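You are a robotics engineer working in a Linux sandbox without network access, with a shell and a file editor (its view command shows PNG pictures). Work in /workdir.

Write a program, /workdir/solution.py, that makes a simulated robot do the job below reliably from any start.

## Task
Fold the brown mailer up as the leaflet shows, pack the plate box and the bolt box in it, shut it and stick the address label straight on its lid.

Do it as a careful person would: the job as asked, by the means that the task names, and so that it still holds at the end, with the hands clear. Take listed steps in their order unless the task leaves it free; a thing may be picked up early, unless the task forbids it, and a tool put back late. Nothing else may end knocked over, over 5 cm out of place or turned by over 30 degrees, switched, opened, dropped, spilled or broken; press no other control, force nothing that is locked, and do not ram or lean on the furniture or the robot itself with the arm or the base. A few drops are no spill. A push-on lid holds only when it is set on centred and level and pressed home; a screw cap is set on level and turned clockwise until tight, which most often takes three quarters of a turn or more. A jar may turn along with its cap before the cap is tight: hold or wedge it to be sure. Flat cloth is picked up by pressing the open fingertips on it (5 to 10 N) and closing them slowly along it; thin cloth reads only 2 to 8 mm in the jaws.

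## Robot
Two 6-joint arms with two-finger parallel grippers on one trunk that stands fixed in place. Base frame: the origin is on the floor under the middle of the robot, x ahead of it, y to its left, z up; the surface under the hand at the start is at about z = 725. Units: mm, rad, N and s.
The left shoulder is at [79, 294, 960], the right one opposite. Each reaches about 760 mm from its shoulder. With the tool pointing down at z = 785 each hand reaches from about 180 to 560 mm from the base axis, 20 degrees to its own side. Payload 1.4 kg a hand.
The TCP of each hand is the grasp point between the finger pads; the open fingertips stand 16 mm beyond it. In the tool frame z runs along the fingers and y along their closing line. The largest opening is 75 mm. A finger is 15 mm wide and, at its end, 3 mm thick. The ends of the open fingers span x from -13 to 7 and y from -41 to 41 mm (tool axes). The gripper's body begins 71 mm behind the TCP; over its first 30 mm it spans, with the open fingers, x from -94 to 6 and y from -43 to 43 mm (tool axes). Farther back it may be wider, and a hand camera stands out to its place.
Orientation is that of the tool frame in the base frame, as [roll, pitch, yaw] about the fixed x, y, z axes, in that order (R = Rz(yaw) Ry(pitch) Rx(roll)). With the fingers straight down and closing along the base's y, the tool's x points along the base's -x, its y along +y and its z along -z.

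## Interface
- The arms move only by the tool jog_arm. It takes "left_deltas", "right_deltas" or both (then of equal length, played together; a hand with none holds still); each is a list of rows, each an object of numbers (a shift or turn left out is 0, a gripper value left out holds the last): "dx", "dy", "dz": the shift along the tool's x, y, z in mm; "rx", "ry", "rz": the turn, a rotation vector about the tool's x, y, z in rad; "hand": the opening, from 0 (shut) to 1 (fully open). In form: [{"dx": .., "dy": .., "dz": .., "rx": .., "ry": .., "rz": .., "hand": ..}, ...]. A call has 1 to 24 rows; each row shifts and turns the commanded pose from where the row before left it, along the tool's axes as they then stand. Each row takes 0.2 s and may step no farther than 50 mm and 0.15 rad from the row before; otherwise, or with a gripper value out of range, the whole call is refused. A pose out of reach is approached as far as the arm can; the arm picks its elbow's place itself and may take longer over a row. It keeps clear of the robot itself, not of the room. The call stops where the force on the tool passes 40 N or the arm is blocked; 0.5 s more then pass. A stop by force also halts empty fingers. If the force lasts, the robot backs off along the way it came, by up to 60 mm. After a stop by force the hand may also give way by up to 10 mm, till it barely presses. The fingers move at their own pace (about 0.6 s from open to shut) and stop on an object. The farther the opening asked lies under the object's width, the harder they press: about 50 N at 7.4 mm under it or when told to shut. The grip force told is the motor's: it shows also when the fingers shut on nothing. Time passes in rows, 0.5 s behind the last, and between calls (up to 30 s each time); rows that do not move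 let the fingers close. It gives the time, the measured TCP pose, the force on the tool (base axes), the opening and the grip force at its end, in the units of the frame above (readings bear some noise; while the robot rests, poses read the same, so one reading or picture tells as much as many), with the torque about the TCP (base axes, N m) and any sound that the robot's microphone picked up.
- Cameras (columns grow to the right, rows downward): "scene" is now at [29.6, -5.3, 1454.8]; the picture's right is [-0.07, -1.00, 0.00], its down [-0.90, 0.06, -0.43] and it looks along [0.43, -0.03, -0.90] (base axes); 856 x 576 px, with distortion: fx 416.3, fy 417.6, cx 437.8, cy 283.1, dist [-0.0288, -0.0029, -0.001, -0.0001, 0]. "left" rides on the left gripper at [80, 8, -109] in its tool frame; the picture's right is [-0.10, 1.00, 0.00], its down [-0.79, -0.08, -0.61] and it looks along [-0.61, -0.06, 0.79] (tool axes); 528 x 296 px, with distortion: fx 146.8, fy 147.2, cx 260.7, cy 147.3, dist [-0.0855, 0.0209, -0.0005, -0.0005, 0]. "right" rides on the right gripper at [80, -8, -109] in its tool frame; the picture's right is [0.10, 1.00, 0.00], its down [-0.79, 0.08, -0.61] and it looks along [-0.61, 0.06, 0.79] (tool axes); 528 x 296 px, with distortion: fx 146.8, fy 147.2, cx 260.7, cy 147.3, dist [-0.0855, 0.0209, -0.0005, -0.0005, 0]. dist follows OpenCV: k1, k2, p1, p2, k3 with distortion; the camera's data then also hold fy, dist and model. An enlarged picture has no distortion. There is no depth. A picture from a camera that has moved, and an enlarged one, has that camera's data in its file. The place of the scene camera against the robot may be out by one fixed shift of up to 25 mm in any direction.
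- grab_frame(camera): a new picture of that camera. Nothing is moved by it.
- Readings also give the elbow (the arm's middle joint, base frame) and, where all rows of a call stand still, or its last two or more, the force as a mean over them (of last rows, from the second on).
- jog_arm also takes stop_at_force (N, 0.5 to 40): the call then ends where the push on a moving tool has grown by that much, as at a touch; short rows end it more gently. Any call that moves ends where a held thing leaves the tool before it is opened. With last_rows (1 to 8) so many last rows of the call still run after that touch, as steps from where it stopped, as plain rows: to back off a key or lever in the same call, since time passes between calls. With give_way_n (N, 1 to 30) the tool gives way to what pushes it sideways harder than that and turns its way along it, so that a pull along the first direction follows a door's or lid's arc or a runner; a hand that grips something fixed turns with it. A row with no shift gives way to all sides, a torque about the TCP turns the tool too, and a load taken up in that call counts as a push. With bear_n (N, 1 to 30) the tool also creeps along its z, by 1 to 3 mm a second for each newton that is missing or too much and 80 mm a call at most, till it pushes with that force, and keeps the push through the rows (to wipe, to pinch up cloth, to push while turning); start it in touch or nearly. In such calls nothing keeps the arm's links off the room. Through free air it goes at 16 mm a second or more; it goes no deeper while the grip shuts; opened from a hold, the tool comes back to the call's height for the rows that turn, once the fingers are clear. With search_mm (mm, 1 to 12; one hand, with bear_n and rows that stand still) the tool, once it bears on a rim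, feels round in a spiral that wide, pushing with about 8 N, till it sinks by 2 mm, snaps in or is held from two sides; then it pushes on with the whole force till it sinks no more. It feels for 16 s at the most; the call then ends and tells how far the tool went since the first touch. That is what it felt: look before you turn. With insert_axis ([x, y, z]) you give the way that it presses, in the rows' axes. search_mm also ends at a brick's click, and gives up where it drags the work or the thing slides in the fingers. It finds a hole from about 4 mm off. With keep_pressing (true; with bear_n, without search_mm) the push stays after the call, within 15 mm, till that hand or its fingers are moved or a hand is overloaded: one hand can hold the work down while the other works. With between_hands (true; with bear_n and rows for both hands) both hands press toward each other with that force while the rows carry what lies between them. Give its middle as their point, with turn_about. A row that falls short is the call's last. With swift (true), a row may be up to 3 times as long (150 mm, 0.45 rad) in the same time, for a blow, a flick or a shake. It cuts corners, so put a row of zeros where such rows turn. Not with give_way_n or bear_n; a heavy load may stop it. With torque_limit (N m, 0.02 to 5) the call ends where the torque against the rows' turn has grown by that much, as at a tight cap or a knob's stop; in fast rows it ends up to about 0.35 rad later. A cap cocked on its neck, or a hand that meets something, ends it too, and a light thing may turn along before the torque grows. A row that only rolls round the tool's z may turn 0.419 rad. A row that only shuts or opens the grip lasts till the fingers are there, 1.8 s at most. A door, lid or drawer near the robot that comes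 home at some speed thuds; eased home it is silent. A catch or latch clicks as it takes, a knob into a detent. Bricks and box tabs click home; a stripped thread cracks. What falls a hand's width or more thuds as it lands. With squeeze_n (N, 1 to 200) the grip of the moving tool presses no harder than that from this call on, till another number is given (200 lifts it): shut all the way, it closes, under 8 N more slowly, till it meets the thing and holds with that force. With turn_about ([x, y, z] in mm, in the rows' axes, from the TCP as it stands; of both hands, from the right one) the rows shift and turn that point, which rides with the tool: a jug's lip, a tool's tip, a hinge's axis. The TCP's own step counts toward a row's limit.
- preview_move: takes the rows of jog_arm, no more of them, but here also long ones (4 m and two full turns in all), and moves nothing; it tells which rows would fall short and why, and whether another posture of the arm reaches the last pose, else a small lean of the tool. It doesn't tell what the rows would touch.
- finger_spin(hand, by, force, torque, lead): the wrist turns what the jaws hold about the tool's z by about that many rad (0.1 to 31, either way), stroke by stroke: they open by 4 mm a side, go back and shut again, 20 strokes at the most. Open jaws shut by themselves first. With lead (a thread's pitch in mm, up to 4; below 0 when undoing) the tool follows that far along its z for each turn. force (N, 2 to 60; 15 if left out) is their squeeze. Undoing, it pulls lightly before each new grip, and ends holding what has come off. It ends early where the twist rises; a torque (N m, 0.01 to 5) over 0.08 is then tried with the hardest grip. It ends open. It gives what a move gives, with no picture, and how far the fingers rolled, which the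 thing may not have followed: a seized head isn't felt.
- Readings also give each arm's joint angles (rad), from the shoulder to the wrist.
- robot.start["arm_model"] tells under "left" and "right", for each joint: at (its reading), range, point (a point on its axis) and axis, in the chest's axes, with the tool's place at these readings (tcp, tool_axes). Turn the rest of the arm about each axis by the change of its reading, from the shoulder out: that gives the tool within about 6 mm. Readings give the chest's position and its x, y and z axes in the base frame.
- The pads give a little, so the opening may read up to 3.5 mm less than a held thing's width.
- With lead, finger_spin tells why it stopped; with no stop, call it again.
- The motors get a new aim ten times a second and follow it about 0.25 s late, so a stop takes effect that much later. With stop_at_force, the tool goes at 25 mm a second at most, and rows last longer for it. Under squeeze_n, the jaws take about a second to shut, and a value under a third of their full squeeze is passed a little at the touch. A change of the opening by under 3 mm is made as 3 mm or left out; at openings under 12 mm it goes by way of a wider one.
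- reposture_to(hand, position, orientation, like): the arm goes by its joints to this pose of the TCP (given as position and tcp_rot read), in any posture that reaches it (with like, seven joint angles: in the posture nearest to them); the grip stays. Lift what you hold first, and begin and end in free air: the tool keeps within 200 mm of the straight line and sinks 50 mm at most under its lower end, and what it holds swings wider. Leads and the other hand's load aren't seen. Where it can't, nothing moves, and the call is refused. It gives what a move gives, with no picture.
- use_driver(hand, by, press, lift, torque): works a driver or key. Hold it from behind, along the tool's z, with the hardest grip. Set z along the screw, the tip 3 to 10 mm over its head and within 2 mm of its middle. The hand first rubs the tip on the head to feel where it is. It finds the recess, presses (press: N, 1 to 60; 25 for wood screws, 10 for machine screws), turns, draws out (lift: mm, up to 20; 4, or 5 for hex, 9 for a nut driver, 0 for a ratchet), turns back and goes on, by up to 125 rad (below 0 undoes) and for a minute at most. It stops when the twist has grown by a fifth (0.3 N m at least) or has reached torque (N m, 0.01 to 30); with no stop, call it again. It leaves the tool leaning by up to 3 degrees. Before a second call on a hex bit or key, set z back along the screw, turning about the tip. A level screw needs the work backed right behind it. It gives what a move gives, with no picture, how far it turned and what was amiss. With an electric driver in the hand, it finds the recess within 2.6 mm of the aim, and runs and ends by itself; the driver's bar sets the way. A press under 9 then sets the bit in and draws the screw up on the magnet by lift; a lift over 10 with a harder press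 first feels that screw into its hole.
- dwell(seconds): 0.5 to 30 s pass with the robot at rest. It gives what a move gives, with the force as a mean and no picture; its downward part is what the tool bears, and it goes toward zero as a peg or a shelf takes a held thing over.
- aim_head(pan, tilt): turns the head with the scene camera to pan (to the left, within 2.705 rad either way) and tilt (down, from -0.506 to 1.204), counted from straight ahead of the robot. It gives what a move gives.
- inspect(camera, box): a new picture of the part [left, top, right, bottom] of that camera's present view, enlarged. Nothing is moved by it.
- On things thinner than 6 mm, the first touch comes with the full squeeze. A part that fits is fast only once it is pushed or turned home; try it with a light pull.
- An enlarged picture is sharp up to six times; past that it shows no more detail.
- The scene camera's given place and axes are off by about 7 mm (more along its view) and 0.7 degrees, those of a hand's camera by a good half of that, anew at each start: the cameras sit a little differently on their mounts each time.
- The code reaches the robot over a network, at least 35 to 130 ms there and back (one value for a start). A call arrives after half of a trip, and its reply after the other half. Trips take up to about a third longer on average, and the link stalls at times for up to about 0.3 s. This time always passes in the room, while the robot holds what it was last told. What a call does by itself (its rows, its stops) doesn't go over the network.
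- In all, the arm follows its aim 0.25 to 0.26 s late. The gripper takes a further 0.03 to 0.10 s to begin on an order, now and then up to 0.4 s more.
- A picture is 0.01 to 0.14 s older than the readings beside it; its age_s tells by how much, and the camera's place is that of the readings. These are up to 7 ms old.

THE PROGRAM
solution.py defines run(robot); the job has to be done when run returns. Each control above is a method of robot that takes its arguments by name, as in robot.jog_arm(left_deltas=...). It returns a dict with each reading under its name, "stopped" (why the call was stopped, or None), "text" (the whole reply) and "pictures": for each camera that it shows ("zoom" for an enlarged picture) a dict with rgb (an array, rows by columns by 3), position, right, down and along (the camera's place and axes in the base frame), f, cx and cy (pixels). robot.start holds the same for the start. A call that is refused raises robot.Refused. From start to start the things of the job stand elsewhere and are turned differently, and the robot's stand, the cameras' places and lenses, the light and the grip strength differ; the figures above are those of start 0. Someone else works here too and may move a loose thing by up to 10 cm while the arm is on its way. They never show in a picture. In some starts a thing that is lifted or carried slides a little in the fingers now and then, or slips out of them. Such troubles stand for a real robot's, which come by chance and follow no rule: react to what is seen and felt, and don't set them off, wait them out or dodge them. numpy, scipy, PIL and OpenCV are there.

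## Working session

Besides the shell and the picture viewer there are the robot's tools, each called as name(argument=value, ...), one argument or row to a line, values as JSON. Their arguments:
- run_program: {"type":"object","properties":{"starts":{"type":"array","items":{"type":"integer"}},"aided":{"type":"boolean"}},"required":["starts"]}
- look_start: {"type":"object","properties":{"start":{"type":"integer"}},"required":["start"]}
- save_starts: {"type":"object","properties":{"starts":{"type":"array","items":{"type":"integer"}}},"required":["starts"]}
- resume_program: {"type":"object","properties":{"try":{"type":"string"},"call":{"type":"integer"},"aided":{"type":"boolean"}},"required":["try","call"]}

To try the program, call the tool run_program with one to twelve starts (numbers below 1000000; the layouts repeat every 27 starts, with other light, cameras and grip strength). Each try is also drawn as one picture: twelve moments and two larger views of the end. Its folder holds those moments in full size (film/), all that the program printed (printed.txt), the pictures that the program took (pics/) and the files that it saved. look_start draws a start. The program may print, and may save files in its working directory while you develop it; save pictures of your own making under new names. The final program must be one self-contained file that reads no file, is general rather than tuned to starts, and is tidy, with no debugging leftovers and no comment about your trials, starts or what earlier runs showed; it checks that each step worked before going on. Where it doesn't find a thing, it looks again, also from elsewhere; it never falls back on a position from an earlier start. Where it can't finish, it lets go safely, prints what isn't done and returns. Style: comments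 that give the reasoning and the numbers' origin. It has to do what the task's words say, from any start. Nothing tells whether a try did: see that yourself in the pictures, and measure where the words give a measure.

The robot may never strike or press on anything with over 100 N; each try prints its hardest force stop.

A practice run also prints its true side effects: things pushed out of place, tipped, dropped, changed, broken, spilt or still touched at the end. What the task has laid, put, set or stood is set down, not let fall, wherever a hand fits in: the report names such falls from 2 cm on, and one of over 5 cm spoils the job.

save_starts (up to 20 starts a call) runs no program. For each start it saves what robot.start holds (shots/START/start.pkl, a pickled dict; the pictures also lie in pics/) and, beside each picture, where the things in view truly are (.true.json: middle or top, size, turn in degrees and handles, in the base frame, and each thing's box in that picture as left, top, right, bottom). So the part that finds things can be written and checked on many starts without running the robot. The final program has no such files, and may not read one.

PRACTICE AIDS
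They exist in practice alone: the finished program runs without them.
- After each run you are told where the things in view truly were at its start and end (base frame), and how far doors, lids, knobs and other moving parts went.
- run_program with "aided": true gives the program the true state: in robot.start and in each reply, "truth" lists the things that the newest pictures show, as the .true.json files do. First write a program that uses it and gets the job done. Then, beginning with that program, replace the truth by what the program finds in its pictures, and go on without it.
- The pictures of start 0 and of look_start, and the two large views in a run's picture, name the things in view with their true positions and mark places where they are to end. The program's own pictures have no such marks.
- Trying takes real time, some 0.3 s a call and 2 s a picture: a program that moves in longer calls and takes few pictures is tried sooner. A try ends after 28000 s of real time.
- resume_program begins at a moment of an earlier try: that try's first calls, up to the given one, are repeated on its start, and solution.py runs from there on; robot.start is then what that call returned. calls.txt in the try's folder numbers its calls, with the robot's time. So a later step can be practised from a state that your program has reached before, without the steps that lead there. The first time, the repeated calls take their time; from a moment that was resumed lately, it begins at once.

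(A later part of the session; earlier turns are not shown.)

run_program(
  starts=[194,195,196,197,198,199,201,202,203,204],
  aided=false,
)

```text
start 194: the program ran to its end; ended at 2087 s after 1046 calls; force stops 0; side effects: none; picture: runs/149_start194/film.png
truly, at the start (base frame, mm): brown mailer middle [386.0, 91.0, 726.0], turned -126.0 degrees; plate box middle [368.0, 436.0, 735.0], turned -27.0 degrees; brown mailer inside top [389.0, 88.0, 728.0], turned -126.0 degrees; bolt box middle [517.0, 490.0, 734.0], turned 1.0 degrees; address label middle [319.0, -256.0, 800.0], turned -105.0 degrees; label feeder middle [363.0, -268.0, 762.0], turned -105.0 degrees; brown mailer left front ear middle [390.0, 252.0, 726.0], turned to -0.0 degrees (shut 90.0, open 0.0); brown mailer left wall top middle [489.0, 232.0, 726.0], turned to 0.0 degrees (shut 90.0, open 0.0); brown mailer left outer wall middle [469.0, 204.0, 726.0], turned to 0.0 degrees (shut 90.0, open 0.0); brown mailer left inner wall middle [509.0, 260.0, 726.0], turned to 0.0 degrees (shut 90.0, open 0.0); brown mailer front wall middle [311.0, 145.0, 726.0], turned to 0.0 degrees (shut 90.0, open 0.0); brown mailer left back ear middle [538.0, 144.0, 726.0], turned to 0.0 degrees (shut 90.0, open 0.0); brown mailer right lid wing middle [465.0, -116.0, 726.0], turned to 0.0 degrees (shut 90.0, open 0.0); brown mailer back wall middle [461.0, 36.0, 726.0], turned to -0.0 degrees (shut 90.0, open 0.0); brown mailer right front ear middle [234.0, 38.0, 726.0], turned to -0.0 degrees (shut 90.0, open 0.0); brown mailer right back ear middle [382.0, -70.0, 726.0], turned to 0.0 degrees (shut 90.0, open 0.0)
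truly, at the end (base frame, mm): brown mailer middle [443.0, 76.0, 726.0], turned -72.0 degrees; address label middle [438.0, 66.0, 789.0], turned -73.0 degrees; label feeder middle [363.0, -268.0, 762.0], turned -105.0 degrees; brown mailer left wall top middle [410.0, 176.0, 790.0], turned to 89.0 degrees (shut 90.0, open 0.0); brown mailer left outer wall middle [409.0, 179.0, 758.0], turned to 89.6 degrees (shut 90.0, open 0.0); brown mailer left front ear middle [377.0, 165.0, 757.0], turned to 89.5 degrees (shut 90.0, open 0.0); brown mailer left lid wing middle [413.0, 168.0, 764.0], turned to 89.1 degrees (shut 90.0, open 0.0); brown mailer left inner wall middle [411.0, 172.0, 759.0], turned to 90.4 degrees (shut 90.0, open 0.0); brown mailer lid middle [443.0, 76.0, 787.0], turned to 91.0 degrees (shut 90.0, open 0.0); brown mailer front wall middle [384.0, 56.0, 758.0], turned to 89.2 degrees (shut 90.0, open 0.0); brown mailer tuck flap middle [387.0, 57.0, 757.0], turned to 88.6 degrees (shut 90.0, open 0.0); brown mailer back wall middle [501.0, 95.0, 758.0], turned to 91.2 degrees (shut 90.0, open 0.0); brown mailer right front ear middle [443.0, -35.0, 757.0], turned to 89.5 degrees (shut 90.0, open 0.0); brown mailer right wall top middle [476.0, -24.0, 790.0], turned to 87.5 degrees (shut 90.0, open 0.0)
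truly, parts that move: brown mailer left front ear turns from 90 (shut) to 0 (open) degrees: -0 at the start, -0.3 to 153.1 on the way, 89.5 at the end; brown mailer left wall top turns from 90 (shut) to 0 (open) degrees: 0 at the start, -0.2 to 90 on the way, 89 at the end; brown mailer left outer wall turns from 90 (shut) to 0 (open) degrees: 0 at the start, -0.1 to 93.1 on the way, 89.6 at the end; brown mailer left inner wall turns from 90 (shut) to 0 (open) degrees: 0 at the start, 0 to 122 on the way, 90.4 at the end; brown mailer front wall turns from 90 (shut) to 0 (open) degrees: 0 at the start, 0 to 134 on the way, 89.2 at the end; brown mailer left back ear turns from 90 (shut) to 0 (open) degrees: 0 at the start, -4.1 to 158.4 on the way, 89.6 at the end; brown mailer right lid wing turns from 90 (shut) to 0 (open) degrees: 0 at the start, -9.5 to 145.1 on the way, 89.1 at the end; brown mailer back wall turns from 90 (shut) to 0 (open) degrees: -0 at the start, -0 to 91.2 on the way, 91.2 at the end

start 195: the program ran to its end; ended at 2166 s after 1106 calls; force stops 2, the hardest at 40 N; side effects: none; picture: runs/149_start195/film.png
truly, at the start (base frame, mm): brown mailer middle [524.0, 84.0, 726.0], turned 95.0 degrees; plate box middle [353.0, 425.0, 735.0], turned -121.0 degrees; brown mailer inside top [520.0, 83.0, 728.0], turned 95.0 degrees; bolt box middle [498.0, 382.0, 734.0], turned -112.0 degrees; address label middle [314.0, -279.0, 800.0], turned -70.0 degrees; brown mailer left lid wing middle [351.0, -54.0, 726.0], turned to 0.0 degrees (shut 90.0, open 0.0); brown mailer tuck flap middle [253.0, 58.0, 726.0], turned to -0.0 degrees (shut 90.0, open 0.0); brown mailer lid middle [340.0, 66.0, 726.0],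 turned to -0.0 degrees (shut 90.0, open 0.0); brown mailer left back ear middle [445.0, -57.0, 726.0], turned to 0.0 degrees (shut 90.0, open 0.0); brown mailer back wall middle [431.0, 75.0, 726.0], turned to -0.0 degrees (shut 90.0, open 0.0); brown mailer right lid wing middle [328.0, 186.0, 726.0], turned to 0.0 degrees (shut 90.0, open 0.0); brown mailer right back ear middle [420.0, 207.0, 726.0], turned to 0.0 degrees (shut 90.0, open 0.0); label feeder middle [357.0, -263.0, 762.0], turned -70.0 degrees; brown mailer right inner wall middle [504.0, 292.0, 726.0], turned to 0.0 degrees (shut 90.0, open 0.0); brown mailer right wall top middle [507.0, 258.0, 726.0], turned to 0.0 degrees (shut 90.0, open 0.0); brown mailer right outer wall middle [511.0, 223.0, 726.0], turned to 0.0 degrees (shut 90.0, open 0.0)
truly, at the end (base frame, mm): brown mailer middle [468.0, 38.0, 726.0], turned -70.0 degrees; address label middle [470.0, 30.0, 789.0], turned -73.0 degrees; label feeder middle [355.0, -264.0, 762.0], turned -69.0 degrees; brown mailer left wall top middle [431.0, 137.0, 790.0], turned to 84.0 degrees (shut 90.0, open 0.0); brown mailer left outer wall middle [430.0, 140.0, 758.0], turned to 89.6 degrees (shut 90.0, open 0.0); brown mailer left inner wall middle [432.0, 133.0, 759.0], turned to 95.3 degrees (shut 90.0, open 0.0); brown mailer left lid wing middle [434.0, 129.0, 764.0], turned to 89.1 degrees (shut 90.0, open 0.0); brown mailer right wall top middle [504.0, -61.0, 790.0], turned to 88.4 degrees (shut 90.0, open 0.0); brown mailer lid middle [468.0, 38.0, 787.0], turned to 91.0 degrees (shut 90.0, open 0.0); brown mailer right outer wall middle [506.0, -64.0, 758.0], turned to 89.6 degrees (shut 90.0, open 0.0); brown mailer right lid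 wing middle [502.0, -53.0, 764.0], turned to 89.1 degrees (shut 90.0, open 0.0); brown mailer right inner wall middle [503.0, -57.0, 759.0], turned to 90.9 degrees (shut 90.0, open 0.0); brown mailer front wall middle [410.0, 16.0, 758.0], turned to 89.2 degrees (shut 90.0, open 0.0); brown mailer tuck flap middle [412.0, 17.0, 757.0], turned to 88.6 degrees (shut 90.0, open 0.0)
truly, parts that move: brown mailer left lid wing turns from 90 (shut) to 0 (open) degrees: 0 at the start, -0.1 to 146 on the way, 89.1 at the end; brown mailer tuck flap turns from 90 (shut) to 0 (open) degrees: -0 at the start, -10.2 to 141.1 on the way, 88.6 at the end; brown mailer lid turns from 90 (shut) to 0 (open) degrees: -0 at the start, -36.7 to 91.2 on the way, 91 at the end; brown mailer left back ear turns from 90 (shut) to 0 (open) degrees: 0 at the start, -3.8 to 160.2 on the way, 89.6 at the end; brown mailer back wall turns from 90 (shut) to 0 (open) degrees: -0 at the start, -0 to 91.2 on the way, 91.2 at the end; brown mailer right lid wing turns from 90 (shut) to 0 (open) degrees: 0 at the start, -10.4 to 146 on the way, 89.1 at the end; brown mailer right back ear turns from 90 (shut) to 0 (open) degrees: 0 at the start, -3.8 to 161.3 on the way, 89.6 at the end; brown mailer right inner wall turns from 90 (shut) to 0 (open) degrees: 0 at the start, 0 to 132.9 on the way, 90.9 at the end
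Backing out at 1438 s: stopped in row 6 (left hand): the arm was blocked; the commanded pose is now the measured one

start 196: the program ran to its end; ended at 1628 s after 827 calls; force stops 0; side effects: none; picture: runs/149_start196/film.png
truly, at the start (base frame, mm): brown mailer middle [437.0, 90.0, 726.0], turned -67.0 degrees; plate box middle [495.0, 412.0, 735.0], turned -18.0 degrees; brown mailer inside top [440.0, 91.0, 728.0], turned -67.0 degrees; bolt box middle [454.0, 582.0, 734.0], turned -170.0 degrees; address label middle [572.0, -272.0, 800.0], turned -60.0 degrees; brown mailer front wall middle [351.0, 53.0, 726.0], turned to 0.0 degrees (shut 90.0, open 0.0); brown mailer right front ear middle [404.0, -68.0, 726.0], turned to -0.0 degrees (shut 90.0, open 0.0); brown mailer left inner wall middle [355.0, 282.0, 726.0], turned to 0.0 degrees (shut 90.0, open 0.0); brown mailer left wall top middle [368.0, 251.0, 726.0], turned to 0.0 degrees (shut 90.0, open 0.0); brown mailer right outer wall middle [492.0, -39.0, 726.0], turned to 0.0 degrees (shut 90.0, open 0.0); brown mailer left front ear middle [300.0, 175.0, 726.0], turned to -0.0 degrees (shut 90.0, open 0.0); brown mailer left outer wall middle [382.0, 218.0, 726.0], turned to 0.0 degrees (shut 90.0, open 0.0); brown mailer right wall top middle [505.0, -71.0, 726.0], turned to 0.0 degrees (shut 90.0, open 0.0); brown mailer right inner wall middle [519.0, -103.0, 726.0], turned to 0.0 degrees (shut 90.0, open 0.0); brown mailer left back ear middle [469.0, 248.0, 726.0], turned to 0.0 degrees (shut 90.0, open 0.0); brown mailer back wall middle [522.0, 126.0, 726.0], turned to -0.0 degrees (shut 90.0, open 0.0)
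truly, at the end (base frame, mm): brown mailer middle [442.0, 26.0, 726.0], turned -65.0 degrees; address label middle [439.0, 16.0, 789.0], turned -66.0 degrees; brown mailer left wall top middle [398.0, 121.0, 790.0], turned to 82.3 degrees (shut 90.0, open 0.0); brown mailer left outer wall middle [397.0, 124.0, 758.0], turned to 89.6 degrees (shut 90.0, open 0.0); brown mailer left inner wall middle [400.0, 118.0, 759.0], turned to 97.0 degrees (shut 90.0, open 0.0); brown mailer left lid wing middle [401.0, 114.0, 764.0], turned to 89.1 degrees (shut 90.0, open 0.0); label feeder middle [610.0, -250.0, 762.0], turned -60.0 degrees; brown mailer right front ear middle [455.0, -84.0, 757.0], turned to 89.5 degrees (shut 90.0, open 0.0); brown mailer right wall top middle [487.0, -70.0, 789.0], turned to 91.8 degrees (shut 90.0, open 0.0); brown mailer right outer wall middle [488.0, -73.0, 758.0], turned to 89.6 degrees (shut 90.0, open 0.0); brown mailer right lid wing middle [483.0, -63.0, 764.0], turned to 89.0 degrees (shut 90.0, open 0.0); brown mailer right inner wall middle [485.0, -66.0, 758.0], turned to 87.5 degrees (shut 90.0, open 0.0); brown mailer lid middle [442.0, 26.0, 787.0], turned to 91.0 degrees (shut 90.0, open 0.0)
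truly, parts that move: brown mailer front wall turns from 90 (shut) to 0 (open) degrees: 0 at the start, 0 to 134.3 on the way, 89.2 at the end; brown mailer right front ear turns from 90 (shut) to 0 (open) degrees: -0 at the start, -0.9 to 153.8 on the way, 89.5 at the end; brown mailer left inner wall turns from 90 (shut) to 0 (open) degrees: 0 at the start, 0 to 125.8 on the way, 97 at the end; brown mailer left wall top turns from 90 (shut) to 0 (open) degrees: 0 at the start, -0.9 to 86.2 on the way, 82.3 at the end; brown mailer right outer wall turns from 90 (shut) to 0 (open) degrees: 0 at the start, -0.1 to 90.5 on the way, 89.6 at the end; brown mailer left front ear turns from 90 (shut) to 0 (open) degrees: -0 at the start, -0.9 to 158.6 on the way, 89.5 at the end; brown mailer left outer wall turns from 90 (shut) to 0 (open) degrees: 0 at the start, -0.8 to 90.9 on the way, 89.6 at the end; brown mailer right wall top turns from 90 (shut) to 0 (open) degrees: 0 at the start, -0.1 to 93.8 on the way, 91.8 at the end
Backing out at 916 s: stopped in row 6 (left hand): the arm was blocked; the commanded pose is now the measured one

start 197: the program ran to its end; ended at 1821 s after 869 calls; force stops 0; side effects: none; picture: runs/149_start197/film.png
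truly, at the start (base frame, mm): brown mailer middle [397.0, 223.0, 726.0], turned -87.0 degrees; plate box middle [432.0, 550.0, 735.0], turned 31.0 degrees; brown mailer inside top [401.0, 223.0, 728.0], turned -87.0 degrees; bolt box middle [578.0, 480.0, 734.0], turned 174.0 degrees; address label middle [471.0, -168.0, 800.0], turned -114.0 degrees; brown mailer right front ear middle [313.0, 86.0, 726.0], turned to -0.0 degrees (shut 90.0, open 0.0); brown mailer right wall top middle [407.0, 49.0, 726.0], turned to 0.0 degrees (shut 90.0, open 0.0); brown mailer right outer wall middle [405.0, 83.0, 726.0], turned to 0.0 degrees (shut 90.0, open 0.0); brown mailer right inner wall middle [409.0, 14.0, 726.0], turned to 0.0 degrees (shut 90.0, open 0.0); brown mailer front wall middle [305.0, 218.0, 726.0], turned to 0.0 degrees (shut 90.0, open 0.0); brown mailer right back ear middle [496.0, 96.0, 726.0], turned to 0.0 degrees (shut 90.0, open 0.0); brown mailer left inner wall middle [386.0, 432.0, 726.0], turned to 0.0 degrees (shut 90.0, open 0.0); brown mailer back wall middle [490.0, 228.0, 726.0], turned to -0.0 degrees (shut 90.0, open 0.0); brown mailer left front ear middle [298.0, 350.0, 726.0], turned to -0.0 degrees (shut 90.0, open 0.0); brown mailer left wall top middle [388.0, 398.0, 726.0], turned to 0.0 degrees (shut 90.0, open 0.0); label feeder middle [512.0, -186.0, 762.0], turned -114.0 degrees
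truly, at the end (base frame, mm): brown mailer middle [461.0, 150.0, 726.0], turned -62.0 degrees; address label middle [459.0, 145.0, 789.0], turned -64.0 degrees; brown mailer left wall top middle [412.0, 243.0, 790.0], turned to 90.2 degrees (shut 90.0, open 0.0); brown mailer left outer wall middle [410.0, 246.0, 758.0], turned to 89.6 degrees (shut 90.0, open 0.0); brown mailer left front ear middle [381.0, 227.0, 757.0], turned to 89.5 degrees (shut 90.0, open 0.0); brown mailer left lid wing middle [416.0, 236.0, 764.0], turned to 89.1 degrees (shut 90.0, open 0.0); brown mailer left inner wall middle [414.0, 240.0, 758.0], turned to 89.2 degrees (shut 90.0, open 0.0); brown mailer lid middle [461.0, 150.0, 787.0], turned to 91.0 degrees (shut 90.0, open 0.0); brown mailer front wall middle [406.0, 121.0, 758.0], turned to 89.2 degrees (shut 90.0, open 0.0); brown mailer tuck flap middle [409.0, 123.0, 757.0], turned to 88.6 degrees (shut 90.0, open 0.0); label feeder middle [512.0, -186.0, 762.0], turned -114.0 degrees; brown mailer back wall middle [515.0, 179.0, 758.0], turned to 91.2 degrees (shut 90.0, open 0.0); brown mailer right wall top middle [510.0, 57.0, 790.0], turned to 89.9 degrees (shut 90.0, open 0.0); brown mailer right lid wing middle [507.0, 64.0, 764.0], turned to 89.1 degrees (shut 90.0, open 0.0)
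truly, parts that move: brown mailer right front ear turns from 90 (shut) to 0 (open) degrees: -0 at the start, -0.2 to 160.6 on the way, 89.5 at the end; brown mailer right wall top turns from 90 (shut) to 0 (open) degrees: 0 at the start, -0.2 to 92.5 on the way, 89.9 at the end; brown mailer right outer wall turns from 90 (shut) to 0 (open) degrees: 0 at the start, -1.1 to 90.5 on the way, 89.6 at the end; brown mailer right inner wall turns from 90 (shut) to 0 (open) degrees: 0 at the start, 0 to 133.6 on the way, 89.4 at the end; brown mailer front wall turns from 90 (shut) to 0 (open) degrees: 0 at the start, 0 to 134 on the way, 89.2 at the end; brown mailer right back ear turns from 90 (shut) to 0 (open) degrees: 0 at the start, -4.9 to 155.5 on the way, 89.5 at the end; brown mailer left inner wall turns from 90 (shut) to 0 (open) degrees: 0 at the start, 0 to 121.7 on the way, 89.2 at the end; brown mailer back wall turns from 90 (shut) to 0 (open) degrees: -0 at the start, -0 to 91.2 on the way, 91.2 at the end

start 198: the program ran to its end; ended at 4282 s after 2263 calls; force stops 5, the hardest at 40 N; side effects: none; picture: runs/149_start198/film.png
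truly, at the start (base frame, mm): brown mailer middle [490.0, -145.0, 726.0], turned 79.0 degrees; plate box middle [397.0, 202.0, 735.0], turned 1.0 degrees; brown mailer inside top [486.0, -144.0, 728.0], turned 79.0 degrees; bolt box middle [305.0, 345.0, 734.0], turned 97.0 degrees; address label middle [347.0, -464.0, 800.0], turned -77.0 degrees; brown mailer back wall middle [398.0, -126.0, 726.0], turned to -0.0 degrees (shut 90.0, open 0.0); brown mailer lid middle [309.0, -109.0, 726.0], turned to -0.0 degrees (shut 90.0, open 0.0); brown mailer right lid wing middle [331.0, 10.0, 726.0], turned to 0.0 degrees (shut 90.0, open 0.0); brown mailer left back ear middle [374.0, -257.0, 726.0], turned to 0.0 degrees (shut 90.0, open 0.0); brown mailer left lid wing middle [284.0, -227.0, 726.0], turned to 0.0 degrees (shut 90.0, open 0.0); brown mailer right back ear middle [425.0, 3.0, 726.0], turned to 0.0 degrees (shut 90.0, open 0.0); brown mailer tuck flap middle [223.0, -92.0, 726.0], turned to -0.0 degrees (shut 90.0, open 0.0); brown mailer left outer wall middle [463.0, -282.0, 726.0], turned to 0.0 degrees (shut 90.0, open 0.0); brown mailer left wall top middle [456.0, -316.0, 726.0], turned to 0.0 degrees (shut 90.0, open 0.0); brown mailer left inner wall middle [449.0, -350.0, 726.0], turned to 0.0 degrees (shut 90.0, open 0.0); brown mailer right inner wall middle [530.0, 61.0, 726.0], turned to 0.0 degrees (shut 90.0, open 0.0)
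truly, at the end (base frame, mm): brown mailer middle [403.0, 71.0, 726.0], turned -68.0 degrees; address label middle [400.0, 61.0, 789.0], turned -69.0 degrees; label feeder middle [391.0, -455.0, 762.0], turned -78.0 degrees; brown mailer left wall top middle [363.0, 169.0, 790.0], turned to 88.8 degrees (shut 90.0, open 0.0); brown mailer left outer wall middle [362.0, 172.0, 758.0], turned to 89.6 degrees (shut 90.0, open 0.0); brown mailer left lid wing middle [366.0, 161.0, 764.0], turned to 89.1 degrees (shut 90.0, open 0.0); brown mailer left inner wall middle [365.0, 165.0, 759.0], turned to 90.5 degrees (shut 90.0, open 0.0); brown mailer left front ear middle [331.0, 155.0, 757.0], turned to 89.5 degrees (shut 90.0, open 0.0); brown mailer lid middle [404.0, 71.0, 787.0], turned to 91.0 degrees (shut 90.0, open 0.0); brown mailer back wall middle [460.0, 95.0, 758.0], turned to 91.2 degrees (shut 90.0, open 0.0); brown mailer tuck flap middle [349.0, 49.0, 757.0], turned to 88.6 degrees (shut 90.0, open 0.0); brown mailer front wall middle [346.0, 48.0, 758.0], turned to 89.2 degrees (shut 90.0, open 0.0); brown mailer right front ear middle [412.0, -39.0, 757.0], turned to 89.5 degrees (shut 90.0, open 0.0); brown mailer right wall top middle [444.0, -26.0, 789.0], turned to 91.2 degrees (shut 90.0, open 0.0)
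truly, parts that move: brown mailer back wall turns from 90 (shut) to 0 (open) degrees: -0 at the start, -0.1 to 91.2 on the way, 91.2 at the end; brown mailer lid turns from 90 (shut) to 0 (open) degrees: -0 at the start, -40.5 to 91.1 on the way, 91 at the end; brown mailer right lid wing turns from 90 (shut) to 0 (open) degrees: 0 at the start, -1.5 to 145.6 on the way, 89 at the end; brown mailer left back ear turns from 90 (shut) to 0 (open) degrees: 0 at the start, -5 to 156.8 on the way, 89.6 at the end; brown mailer left lid wing turns from 90 (shut) to 0 (open) degrees: 0 at the start, -9.2 to 146.2 on the way, 89.1 at the end; brown mailer right back ear turns from 90 (shut) to 0 (open) degrees: 0 at the start, -5 to 160.9 on the way, 89.5 at the end; brown mailer tuck flap turns from 90 (shut) to 0 (open) degrees: -0 at the start, -8.7 to 132.8 on the way, 88.6 at the end; brown mailer left outer wall turns from 90 (shut) to 0 (open) degrees: 0 at the start, -1 to 93.2 on the way, 89.6 at the end
Backing out at 1714 s: left hand out of reach, approached as far as the arm can: row 11
Backing out at 2764 s: the tabs do not click
Backing out at 3031 s: there is no room
Backing out at 3259 s: there is no room

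start 199: the program ran to its end; ended at 1872 s after 989 calls; force stops 2, the hardest at 40 N; side effects: none; picture: runs/149_start199/film.png
truly, at the start (base frame, mm): brown mailer middle [394.0, 21.0, 726.0], turned -90.0 degrees; plate box middle [336.0, 366.0, 735.0], turned -179.0 degrees; brown mailer inside top [398.0, 21.0, 728.0], turned -90.0 degrees; bolt box middle [536.0, 351.0, 734.0], turned 176.0 degrees; address label middle [570.0, -256.0, 800.0], turned -124.0 degrees; brown mailer left inner wall middle [394.0, 230.0, 726.0], turned to 0.0 degrees (shut 90.0, open 0.0); brown mailer left front ear middle [302.0, 153.0, 726.0], turned to -0.0 degrees (shut 90.0, open 0.0); brown mailer left wall top middle [394.0, 196.0, 726.0], turned to 0.0 degrees (shut 90.0, open 0.0); brown mailer left outer wall middle [394.0, 161.0, 726.0], turned to 0.0 degrees (shut 90.0, open 0.0); brown mailer left back ear middle [486.0, 153.0, 726.0], turned to 0.0 degrees (shut 90.0, open 0.0); brown mailer right inner wall middle [393.0, -188.0, 726.0], turned to 0.0 degrees (shut 90.0, open 0.0); brown mailer front wall middle [301.0, 21.0, 726.0], turned to 0.0 degrees (shut 90.0, open 0.0); brown mailer right wall top middle [393.0, -154.0, 726.0], turned to 0.0 degrees (shut 90.0, open 0.0); brown mailer right front ear middle [302.0, -111.0, 726.0], turned to -0.0 degrees (shut 90.0, open 0.0); brown mailer left lid wing middle [579.0, 141.0, 726.0], turned to 0.0 degrees (shut 90.0, open 0.0); brown mailer back wall middle [487.0, 21.0, 726.0], turned to -0.0 degrees (shut 90.0, open 0.0)
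truly, at the end (base frame, mm): brown mailer middle [452.0, 15.0, 726.0], turned -77.0 degrees; address label middle [446.0, 10.0, 789.0], turned -79.0 degrees; brown mailer left wall top middle [428.0, 118.0, 790.0], turned to 85.0 degrees (shut 90.0, open 0.0); brown mailer left front ear middle [394.0, 110.0, 757.0], turned to 89.5 degrees (shut 90.0, open 0.0); brown mailer left outer wall middle [427.0, 121.0, 758.0], turned to 89.6 degrees (shut 90.0, open 0.0); brown mailer left inner wall middle [429.0, 114.0, 759.0], turned to 94.3 degrees (shut 90.0, open 0.0); brown mailer left lid wing middle [430.0, 110.0, 764.0], turned to 89.1 degrees (shut 90.0, open 0.0); label feeder middle [608.0, -281.0, 762.0], turned -124.0 degrees; brown mailer right front ear middle [442.0, -95.0, 757.0], turned to 89.5 degrees (shut 90.0, open 0.0); brown mailer right wall top middle [476.0, -87.0, 790.0], turned to 89.4 degrees (shut 90.0, open 0.0); brown mailer right outer wall middle [476.0, -90.0, 758.0], turned to 89.6 degrees (shut 90.0, open 0.0); brown mailer right inner wall middle [475.0, -83.0, 759.0], turned to 89.9 degrees (shut 90.0, open 0.0); brown mailer right lid wing middle [474.0, -79.0, 764.0], turned to 89.1 degrees (shut 90.0, open 0.0); brown mailer lid middle [452.0, 15.0, 787.0], turned to 91.0 degrees (shut 90.0, open 0.0)
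truly, parts that move: brown mailer left inner wall turns from 90 (shut) to 0 (open) degrees: 0 at the start, 0 to 122.2 on the way, 94.3 at the end; brown mailer left front ear turns from 90 (shut) to 0 (open) degrees: -0 at the start, -0 to 157.8 on the way, 89.5 at the end; brown mailer left wall top turns from 90 (shut) to 0 (open) degrees: 0 at the start, -0.4 to 86.3 on the way, 85 at the end; brown mailer left outer wall turns from 90 (shut) to 0 (open) degrees: 0 at the start, 0 to 93.4 on the way, 89.6 at the end; brown mailer left back ear turns from 90 (shut) to 0 (open) degrees: 0 at the start, -3.9 to 156.9 on the way, 89.6 at the end; brown mailer right inner wall turns from 90 (shut) to 0 (open) degrees: 0 at the start, 0 to 130.6 on the way, 89.9 at the end; brown mailer front wall turns from 90 (shut) to 0 (open) degrees: 0 at the start, 0 to 131.2 on the way, 89.2 at the end; brown mailer right wall top turns from 90 (shut) to 0 (open) degrees: 0 at the start, 0 to 91.6 on the way, 89.4 at the end

start 201: the program ran to its end; ended at 1700 s after 830 calls; force stops 0; side effects: none; picture: runs/149_start201/film.png
truly, at the start (base frame, mm): brown mailer middle [488.0, -43.0, 726.0], turned -42.0 degrees; plate box middle [376.0, 388.0, 735.0], turned -52.0 degrees; brown mailer inside top [491.0, -40.0, 728.0], turned -42.0 degrees; bolt box middle [512.0, 345.0, 734.0], turned 141.0 degrees; address label middle [499.0, -284.0, 800.0], turned -104.0 degrees; brown mailer left front ear middle [328.0, -23.0, 726.0], turned to -0.0 degrees (shut 90.0, open 0.0); brown mailer front wall middle [426.0, -112.0, 726.0], turned to 0.0 degrees (shut 90.0, open 0.0); brown mailer left inner wall middle [332.0, 97.0, 726.0],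 turned to 0.0 degrees (shut 90.0, open 0.0); brown mailer left wall top middle [358.0, 74.0, 726.0], turned to 0.0 degrees (shut 90.0, open 0.0); brown mailer left outer wall middle [384.0, 51.0, 726.0], turned to 0.0 degrees (shut 90.0, open 0.0); brown mailer left back ear middle [450.0, 114.0, 726.0], turned to 0.0 degrees (shut 90.0, open 0.0); brown mailer right front ear middle [526.0, -199.0, 726.0], turned to -0.0 degrees (shut 90.0, open 0.0); brown mailer left lid wing middle [522.0, 176.0, 726.0], turned to 0.0 degrees (shut 90.0, open 0.0); brown mailer back wall middle [550.0, 27.0, 726.0], turned to -0.0 degrees (shut 90.0, open 0.0); label feeder middle [543.0, -295.0, 762.0], turned -104.0 degrees; brown mailer right outer wall middle [592.0, -136.0, 726.0], turned to 0.0 degrees (shut 90.0, open 0.0)
truly, at the end (base frame, mm): brown mailer middle [451.0, 61.0, 726.0], turned -72.0 degrees; address label middle [446.0, 55.0, 789.0], turned -74.0 degrees; brown mailer left wall top middle [419.0, 161.0, 789.0], turned to 90.7 degrees (shut 90.0, open 0.0); label feeder middle [543.0, -295.0, 762.0], turned -104.0 degrees; brown mailer left outer wall middle [418.0, 164.0, 758.0], turned to 89.6 degrees (shut 90.0, open 0.0); brown mailer left front ear middle [386.0, 151.0, 757.0], turned to 89.5 degrees (shut 90.0, open 0.0); brown mailer left lid wing middle [422.0, 154.0, 764.0], turned to 89.1 degrees (shut 90.0, open 0.0); brown mailer left inner wall middle [420.0, 158.0, 758.0], turned to 88.6 degrees (shut 90.0, open 0.0); brown mailer lid middle [452.0, 61.0, 787.0], turned to 91.0 degrees (shut 90.0, open 0.0); brown mailer front wall middle [392.0, 42.0, 758.0], turned to 89.2 degrees (shut 90.0, open 0.0); brown mailer tuck flap middle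 [395.0, 43.0, 757.0], turned to 88.6 degrees (shut 90.0, open 0.0); brown mailer right front ear middle [451.0, -49.0, 757.0], turned to 89.5 degrees (shut 90.0, open 0.0); brown mailer back wall middle [509.0, 80.0, 758.0], turned to 91.2 degrees (shut 90.0, open 0.0); brown mailer right wall top middle [484.0, -39.0, 789.0], turned to 91.9 degrees (shut 90.0, open 0.0)
truly, parts that move: brown mailer left front ear turns from 90 (shut) to 0 (open) degrees: -0 at the start, -0.4 to 153.1 on the way, 89.5 at the end; brown mailer front wall turns from 90 (shut) to 0 (open) degrees: 0 at the start, 0 to 133.2 on the way, 89.2 at the end; brown mailer left inner wall turns from 90 (shut) to 0 (open) degrees: 0 at the start, 0 to 122.1 on the way, 88.6 at the end; brown mailer left wall top turns from 90 (shut) to 0 (open) degrees: 0 at the start, -0.2 to 93.4 on the way, 90.7 at the end; brown mailer left outer wall turns from 90 (shut) to 0 (open) degrees: 0 at the start, -0.9 to 93.2 on the way, 89.6 at the end; brown mailer left back ear turns from 90 (shut) to 0 (open) degrees: 0 at the start, -4 to 156 on the way, 89.6 at the end; brown mailer right front ear turns from 90 (shut) to 0 (open) degrees: -0 at the start, -1.6 to 156.2 on the way, 89.5 at the end; brown mailer left lid wing turns from 90 (shut) to 0 (open) degrees: 0 at the start, -9.3 to 144.9 on the way, 89.1 at the end

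start 202: the program ran to its end; ended at 2142 s after 1069 calls; force stops 2, the hardest at 44 N; side effects: none; picture: runs/149_start202/film.png
truly, at the start (base frame, mm): brown mailer middle [486.0, 255.0, 726.0], turned -89.0 degrees; plate box middle [299.0, 599.0, 735.0], turned -98.0 degrees; brown mailer inside top [490.0, 255.0, 728.0], turned -89.0 degrees; bolt box middle [518.0, 574.0, 734.0], turned 122.0 degrees; address label middle [423.0, -187.0, 800.0], turned -53.0 degrees; brown mailer right front ear middle [397.0, 121.0, 726.0], turned to -0.0 degrees (shut 90.0, open 0.0); brown mailer right inner wall middle [491.0, 46.0, 726.0], turned to 0.0 degrees (shut 90.0, open 0.0); brown mailer right wall top middle [490.0, 81.0, 726.0], turned to 0.0 degrees (shut 90.0, open 0.0); brown mailer right outer wall middle [489.0, 115.0, 726.0], turned to 0.0 degrees (shut 90.0, open 0.0); label feeder middle [460.0, -160.0, 762.0], turned -53.0 degrees; brown mailer front wall middle [394.0, 253.0, 726.0], turned to 0.0 degrees (shut 90.0, open 0.0); brown mailer left front ear middle [392.0, 386.0, 726.0], turned to -0.0 degrees (shut 90.0, open 0.0); brown mailer left outer wall middle [483.0, 395.0, 726.0], turned to 0.0 degrees (shut 90.0, open 0.0); brown mailer left wall top middle [483.0, 430.0, 726.0], turned to 0.0 degrees (shut 90.0, open 0.0); brown mailer right back ear middle [581.0, 125.0, 726.0], turned to 0.0 degrees (shut 90.0, open 0.0); brown mailer left inner wall middle [482.0, 464.0, 726.0], turned to 0.0 degrees (shut 90.0, open 0.0)
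truly, at the end (base frame, mm): brown mailer middle [474.0, 176.0, 726.0], turned -73.0 degrees; address label middle [471.0, 168.0, 789.0], turned -74.0 degrees; brown mailer left wall top middle [444.0, 277.0, 790.0], turned to 88.4 degrees (shut 90.0, open 0.0); brown mailer left front ear middle [411.0, 267.0, 757.0], turned to 89.5 degrees (shut 90.0, open 0.0); brown mailer left outer wall middle [443.0, 280.0, 758.0], turned to 89.6 degrees (shut 90.0, open 0.0); brown mailer left lid wing middle [447.0, 269.0, 764.0], turned to 89.1 degrees (shut 90.0, open 0.0); brown mailer left inner wall middle [445.0, 273.0, 759.0], turned to 90.9 degrees (shut 90.0, open 0.0); brown mailer lid middle [474.0, 176.0, 787.0], turned to 91.0 degrees (shut 90.0, open 0.0); brown mailer front wall middle [415.0, 158.0, 758.0], turned to 89.2 degrees (shut 90.0, open 0.0); brown mailer tuck flap middle [418.0, 159.0, 757.0], turned to 88.6 degrees (shut 90.0, open 0.0); label feeder middle [459.0, -160.0, 762.0], turned -53.0 degrees; brown mailer back wall middle [532.0, 193.0, 758.0], turned to 91.2 degrees (shut 90.0, open 0.0); brown mailer right wall top middle [504.0, 75.0, 789.0], turned to 90.5 degrees (shut 90.0, open 0.0); brown mailer right lid wing middle [502.0, 82.0, 764.0], turned to 89.1 degrees (shut 90.0, open 0.0); brown mailer right front ear middle [471.0, 65.0, 757.0], turned to 89.5 degrees (shut 90.0, open 0.0); brown mailer right inner wall middle [503.0, 79.0, 758.0], turned to 88.9 degrees (shut 90.0, open 0.0)
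truly, parts that move: brown mailer right front ear turns from 90 (shut) to 0 (open) degrees: -0 at the start, -1.1 to 161.1 on the way, 89.5 at the end; brown mailer right inner wall turns from 90 (shut) to 0 (open) degrees: 0 at the start, 0 to 108.7 on the way, 88.9 at the end; brown mailer right wall top turns from 90 (shut) to 0 (open) degrees: 0 at the start, -0.2 to 97.3 on the way, 90.5 at the end; brown mailer right outer wall turns from 90 (shut) to 0 (open) degrees: 0 at the start, -0.1 to 90.5 on the way, 89.6 at the end; brown mailer front wall turns from 90 (shut) to 0 (open) degrees: 0 at the start, 0 to 134.6 on the way, 89.2 at the end; brown mailer left front ear turns from 90 (shut) to 0 (open) degrees: -0 at the start, -1.1 to 152.2 on the way, 89.5 at the end; brown mailer left outer wall turns from 90 (shut) to 0 (open) degrees: 0 at the start, -0.1 to 93 on the way, 89.6 at the end; brown mailer left wall top turns from 90 (shut) to 0 (open) degrees: 0 at the start, 0 to 93.1 on the way, 88.4 at the end
Backing out at 1368 s: stopped in row 4 (left hand): the arm was blocked; the commanded pose is now the measured one

start 203: the program ran to its end; ended at 1930 s after 970 calls; force stops 0; side effects: none; picture: runs/149_start203/film.png
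truly, at the start (base frame, mm): brown mailer middle [375.0, 160.0, 726.0], turned -98.0 degrees; plate box middle [307.0, 452.0, 735.0], turned 3.0 degrees; brown mailer inside top [379.0, 160.0, 728.0], turned -98.0 degrees; bolt box middle [545.0, 425.0, 734.0], turned 74.0 degrees; address label middle [398.0, -221.0, 800.0], turned -76.0 degrees; brown mailer right front ear middle [264.0, 43.0, 726.0], turned to -0.0 degrees (shut 90.0, open 0.0); brown mailer right outer wall middle [354.0, 22.0, 726.0], turned to 0.0 degrees (shut 90.0, open 0.0); brown mailer right wall top middle [349.0, -13.0, 726.0], turned to 0.0 degrees (shut 90.0, open 0.0); brown mailer right inner wall middle [344.0, -46.0, 726.0], turned to 0.0 degrees (shut 90.0, open 0.0); brown mailer front wall middle [283.0, 174.0, 726.0], turned to 0.0 degrees (shut 90.0, open 0.0); brown mailer left front ear middle [303.0, 305.0, 726.0], turned to -0.0 degrees (shut 90.0, open 0.0); brown mailer right back ear middle [446.0, 16.0, 726.0], turned to 0.0 degrees (shut 90.0, open 0.0); brown mailer left wall top middle [400.0, 333.0, 726.0], turned to 0.0 degrees (shut 90.0, open 0.0); brown mailer left outer wall middle [395.0, 299.0, 726.0], turned to 0.0 degrees (shut 90.0, open 0.0); brown mailer left inner wall middle [406.0, 367.0, 726.0], turned to 0.0 degrees (shut 90.0, open 0.0); brown mailer back wall middle [467.0, 147.0, 726.0], turned to -0.0 degrees (shut 90.0, open 0.0)
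truly, at the end (base frame, mm): brown mailer middle [493.0, 114.0, 726.0], turned -65.0 degrees; plate box middle [518.0, 143.0, 738.0], turned -63.0 degrees; brown mailer inside top [497.0, 116.0, 728.0], turned -65.0 degrees; bolt box middle [486.0, 90.0, 737.0], turned -64.0 degrees; address label middle [398.0, -221.0, 800.0], turned -76.0 degrees; brown mailer left lid wing middle [485.0, 220.0, 850.0], turned to 84.8 degrees (shut 90.0, open 0.0); brown mailer left wall top middle [448.0, 209.0, 790.0], turned to 89.2 degrees (shut 90.0, open 0.0); label feeder middle [442.0, -210.0, 762.0], turned -76.0 degrees; brown mailer left outer wall middle [447.0, 213.0, 758.0], turned to 89.6 degrees (shut 90.0, open 0.0); brown mailer left front ear middle [418.0, 195.0, 756.0], turned to 89.5 degrees (shut 90.0, open 0.0); brown mailer left inner wall middle [450.0, 206.0, 759.0], turned to 90.1 degrees (shut 90.0, open 0.0); brown mailer tuck flap middle [548.0, 140.0, 937.0], turned to -1.4 degrees (shut 90.0, open 0.0); brown mailer lid middle [548.0, 141.0, 849.0], turned to 1.2 degrees (shut 90.0, open 0.0); brown mailer front wall middle [438.0, 88.0, 758.0], turned to 90.6 degrees (shut 90.0, open 0.0); brown mailer back wall middle [549.0, 141.0, 758.0], turned to 89.6 degrees (shut 90.0, open 0.0)
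truly, parts that move: brown mailer right front ear turns from 90 (shut) to 0 (open) degrees: -0 at the start, -0.6 to 155 on the way, 89.5 at the end; brown mailer right outer wall turns from 90 (shut) to 0 (open) degrees: 0 at the start, -0.1 to 90.5 on the way, 89.6 at the end; brown mailer right wall top turns from 90 (shut) to 0 (open) degrees: 0 at the start, -0.2 to 91.4 on the way, 88.9 at the end; brown mailer right inner wall turns from 90 (shut) to 0 (open) degrees: 0 at the start, 0 to 131.4 on the way, 90.4 at the end; brown mailer front wall turns from 90 (shut) to 0 (open) degrees: 0 at the start, 0 to 134.3 on the way, 90.6 at the end; brown mailer left front ear turns from 90 (shut) to 0 (open) degrees: -0 at the start, -0.6 to 156 on the way, 89.5 at the end; brown mailer right back ear turns from 90 (shut) to 0 (open) degrees: 0 at the start, -4.3 to 162 on the way, 89.5 at the end; brown mailer left wall top turns from 90 (shut) to 0 (open) degrees: 0 at the start, -0.2 to 93.8 on the way, 89.2 at the end
Stopped: the plate box is not packed. Not done: shut the box, stick the label on.

start 204: the program ran to its end; ended at 2001 s after 946 calls; force stops 0; side effects: none; picture: runs/149_start204/film.png
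truly, at the start (base frame, mm): brown mailer middle [361.0, 179.0, 726.0], turned -109.0 degrees; plate box middle [375.0, 468.0, 735.0], turned -21.0 degrees; brown mailer inside top [365.0, 178.0, 728.0], turned -109.0 degrees; bolt box middle [302.0, 581.0, 734.0], turned -176.0 degrees; address label middle [501.0, -199.0, 800.0], turned -60.0 degrees; brown mailer right wall top middle [303.0, 14.0, 726.0], turned to 0.0 degrees (shut 90.0, open 0.0); brown mailer right inner wall middle [291.0, -18.0, 726.0], turned to 0.0 degrees (shut 90.0, open 0.0); brown mailer right outer wall middle [314.0, 47.0, 726.0], turned to 0.0 degrees (shut 90.0, open 0.0); brown mailer left front ear middle [319.0, 335.0, 726.0], turned to -0.0 degrees (shut 90.0, open 0.0); brown mailer right front ear middle [231.0, 85.0, 726.0], turned to -0.0 degrees (shut 90.0, open 0.0); brown mailer right back ear middle [403.0, 24.0, 726.0], turned to 0.0 degrees (shut 90.0, open 0.0); brown mailer left outer wall middle [408.0, 311.0, 726.0], turned to 0.0 degrees (shut 90.0, open 0.0); brown mailer left wall top middle [419.0, 344.0, 726.0], turned to 0.0 degrees (shut 90.0, open 0.0); brown mailer left inner wall middle [431.0, 377.0, 726.0], turned to 0.0 degrees (shut 90.0, open 0.0); brown mailer front wall middle [274.0, 210.0, 726.0], turned to 0.0 degrees (shut 90.0, open 0.0); brown mailer back wall middle [449.0, 148.0, 726.0], turned to -0.0 degrees (shut 90.0, open 0.0)
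truly, at the end (base frame, mm): brown mailer middle [467.0, 138.0, 726.0], turned -69.0 degrees; address label middle [462.0, 133.0, 789.0], turned -71.0 degrees; brown mailer left wall top middle [429.0, 236.0, 790.0], turned to 90.4 degrees (shut 90.0, open 0.0); brown mailer left front ear middle [397.0, 223.0, 757.0], turned to 89.5 degrees (shut 90.0, open 0.0); brown mailer left outer wall middle [427.0, 239.0, 758.0], turned to 89.6 degrees (shut 90.0, open 0.0); brown mailer left lid wing middle [432.0, 228.0, 764.0], turned to 89.1 degrees (shut 90.0, open 0.0); brown mailer left inner wall middle [430.0, 232.0, 758.0], turned to 89.0 degrees (shut 90.0, open 0.0); brown mailer lid middle [467.0, 138.0, 787.0], turned to 91.0 degrees (shut 90.0, open 0.0); brown mailer front wall middle [409.0, 115.0, 758.0], turned to 89.2 degrees (shut 90.0, open 0.0); brown mailer tuck flap middle [412.0, 116.0, 757.0], turned to 88.6 degrees (shut 90.0, open 0.0); label feeder middle [540.0, -176.0, 762.0], turned -60.0 degrees; brown mailer back wall middle [523.0, 160.0, 758.0], turned to 91.2 degrees (shut 90.0, open 0.0)
truly, parts that move: brown mailer right wall top turns from 90 (shut) to 0 (open) degrees: 0 at the start, -0.3 to 96.2 on the way, 92.2 at the end; brown mailer right inner wall turns from 90 (shut) to 0 (open) degrees: 0 at the start, 0 to 107.4 on the way, 87.1 at the end; brown mailer right outer wall turns from 90 (shut) to 0 (open) degrees: 0 at the start, 0 to 90.5 on the way, 89.6 at the end; brown mailer left front ear turns from 90 (shut) to 0 (open) degrees: -0 at the start, -0.9 to 158.9 on the way, 89.5 at the end; brown mailer right front ear turns from 90 (shut) to 0 (open) degrees: -0 at the start, -0.9 to 160.4 on the way, 89.5 at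 the end; brown mailer right back ear turns from 90 (shut) to 0 (open) degrees: 0 at the start, -3.3 to 159.9 on the way, 89.6 at the end; brown mailer left outer wall turns from 90 (shut) to 0 (open) degrees: 0 at the start, -0.1 to 93.3 on the way, 89.6 at the end; brown mailer left wall top turns from 90 (shut) to 0 (open) degrees: 0 at the start, -0.2 to 93.4 on the way, 90.4 at the end
```

```bash
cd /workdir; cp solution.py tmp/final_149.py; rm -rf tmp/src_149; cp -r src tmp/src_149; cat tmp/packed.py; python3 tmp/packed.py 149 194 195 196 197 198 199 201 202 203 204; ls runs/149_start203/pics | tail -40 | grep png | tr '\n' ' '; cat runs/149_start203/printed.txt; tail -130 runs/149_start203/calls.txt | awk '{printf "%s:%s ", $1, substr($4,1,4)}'
```

```text
"""packed.py BATCH starts... : for each try the film moment, among those with the lid open, that shows most blue and yellow inside."""
import glob,sys,numpy as np,cv2
from PIL import Image, ImageDraw
b=sys.argv[1]; ims=[]
for s in sys.argv[2:]:
    fs=sorted(glob.glob(f'runs/{b}_start{s}/pics/*_zoom.png'),key=lambda f:int(f.split('/')[-1].split('_')[0]))
    pick=None
    for f in fs[len(fs)//2:]:
        im=cv2.imread(f); h=cv2.cvtColor(im,cv2.COLOR_BGR2HSV)
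        blue=((h[...,0]>95)&(h[...,0]<115)&(h[...,1]>110)&(h[...,2]>40)); yel=((h[...,0]>19)&(h[...,0]<30)&(h[...,1]>190)&(h[...,2]>70))
        if blue.mean()>4e-4 and yel.mean()>4e-4: pick=f
    im=Image.open(pick or fs[-1]).convert('RGB'); im.thumbnail((390,280)); ImageDraw.Draw(im).text((4,4),f'{s} {(pick or "NONE").split("/")[-1]}',fill=(255,0,0)); ims.append(im)
M=Image.new('RGB',(1560,280*((len(ims)+3)//4)))
for i,im in enumerate(ims): M.paste(im,((i%4)*390,(i//4)*280))
M.save('tmp/packed.png')
924_zoom.png 926_scene.png 942_zoom.png 943_scene.png 944_zoom.png 946_scene.png 954_zoom.png 955_scene.png 956_zoom.png 965_zoom.png 966_scene.png 967_zoom.png 976_zoom.png 977_scene.png 978_zoom.png 987_zoom.png 988_scene.png 989_zoom.png 998_zoom.png 999_scene.png Stopped: the plate box is not packed. Not done: shut the box, stick the label on.
841:jog_ 842:jog_ 843:jog_ 844:jog_ 845:insp 846:jog_ 847:jog_ 848:jog_ 849:insp 850:jog_ 851:grab 852:jog_ 853:jog_ 854:jog_ 855:jog_ 856:jog_ 857:jog_ 858:jog_ 859:dwel 860:jog_ 861:jog_ 862:jog_ 863:jog_ 864:insp 865:grab 866:insp 867:jog_ 868:grab 869:jog_ 870:jog_ 871:jog_ 872:jog_ 873:jog_ 874:jog_ 875:jog_ 876:insp 877:jog_ 878:jog_ 879:jog_ 880:insp 881:jog_ 882:grab 883:jog_ 884:jog_ 885:jog_ 886:jog_ 887:jog_ 888:jog_ 889:jog_ 890:jog_ 891:jog_ 892:dwel 893:jog_ 894:jog_ 895:jog_ 896:jog_ 897:jog_ 898:insp 899:grab 900:insp 901:jog_ 902:grab 903:jog_ 904:jog_ 905:jog_ 906:jog_ 907:jog_ 908:jog_ 909:jog_ 910:insp 911:grab 912:insp 913:jog_ 914:jog_ 915:jog_ 916:jog_ 917:jog_ 918:jog_ 919:jog_ 920:jog_ 921:insp 922:grab 923:insp 924:jog_ 925:jog_ 926:jog_ 927:jog_ 928:jog_ 929:jog_ 930:jog_ 931:jog_ 932:insp 933:grab 934:insp 935:jog_ 936:jog_ 937:jog_ 938:jog_ 939:jog_ 940:jog_ 941:jog_ 942:jog_ 943:insp 944:grab 945:insp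 946:jog_ 947:jog_ 948:jog_ 949:jog_ 950:jog_ 951:jog_ 952:jog_ 953:jog_ 954:insp 955:grab 956:insp 957:jog_ 958:jog_ 959:jog_ 960:jog_ 961:jog_ 962:jog_ 963:jog_ 964:jog_ 965:insp 966:grab 967:insp 968:jog_ 969:jog_ 970:jog_ 
```

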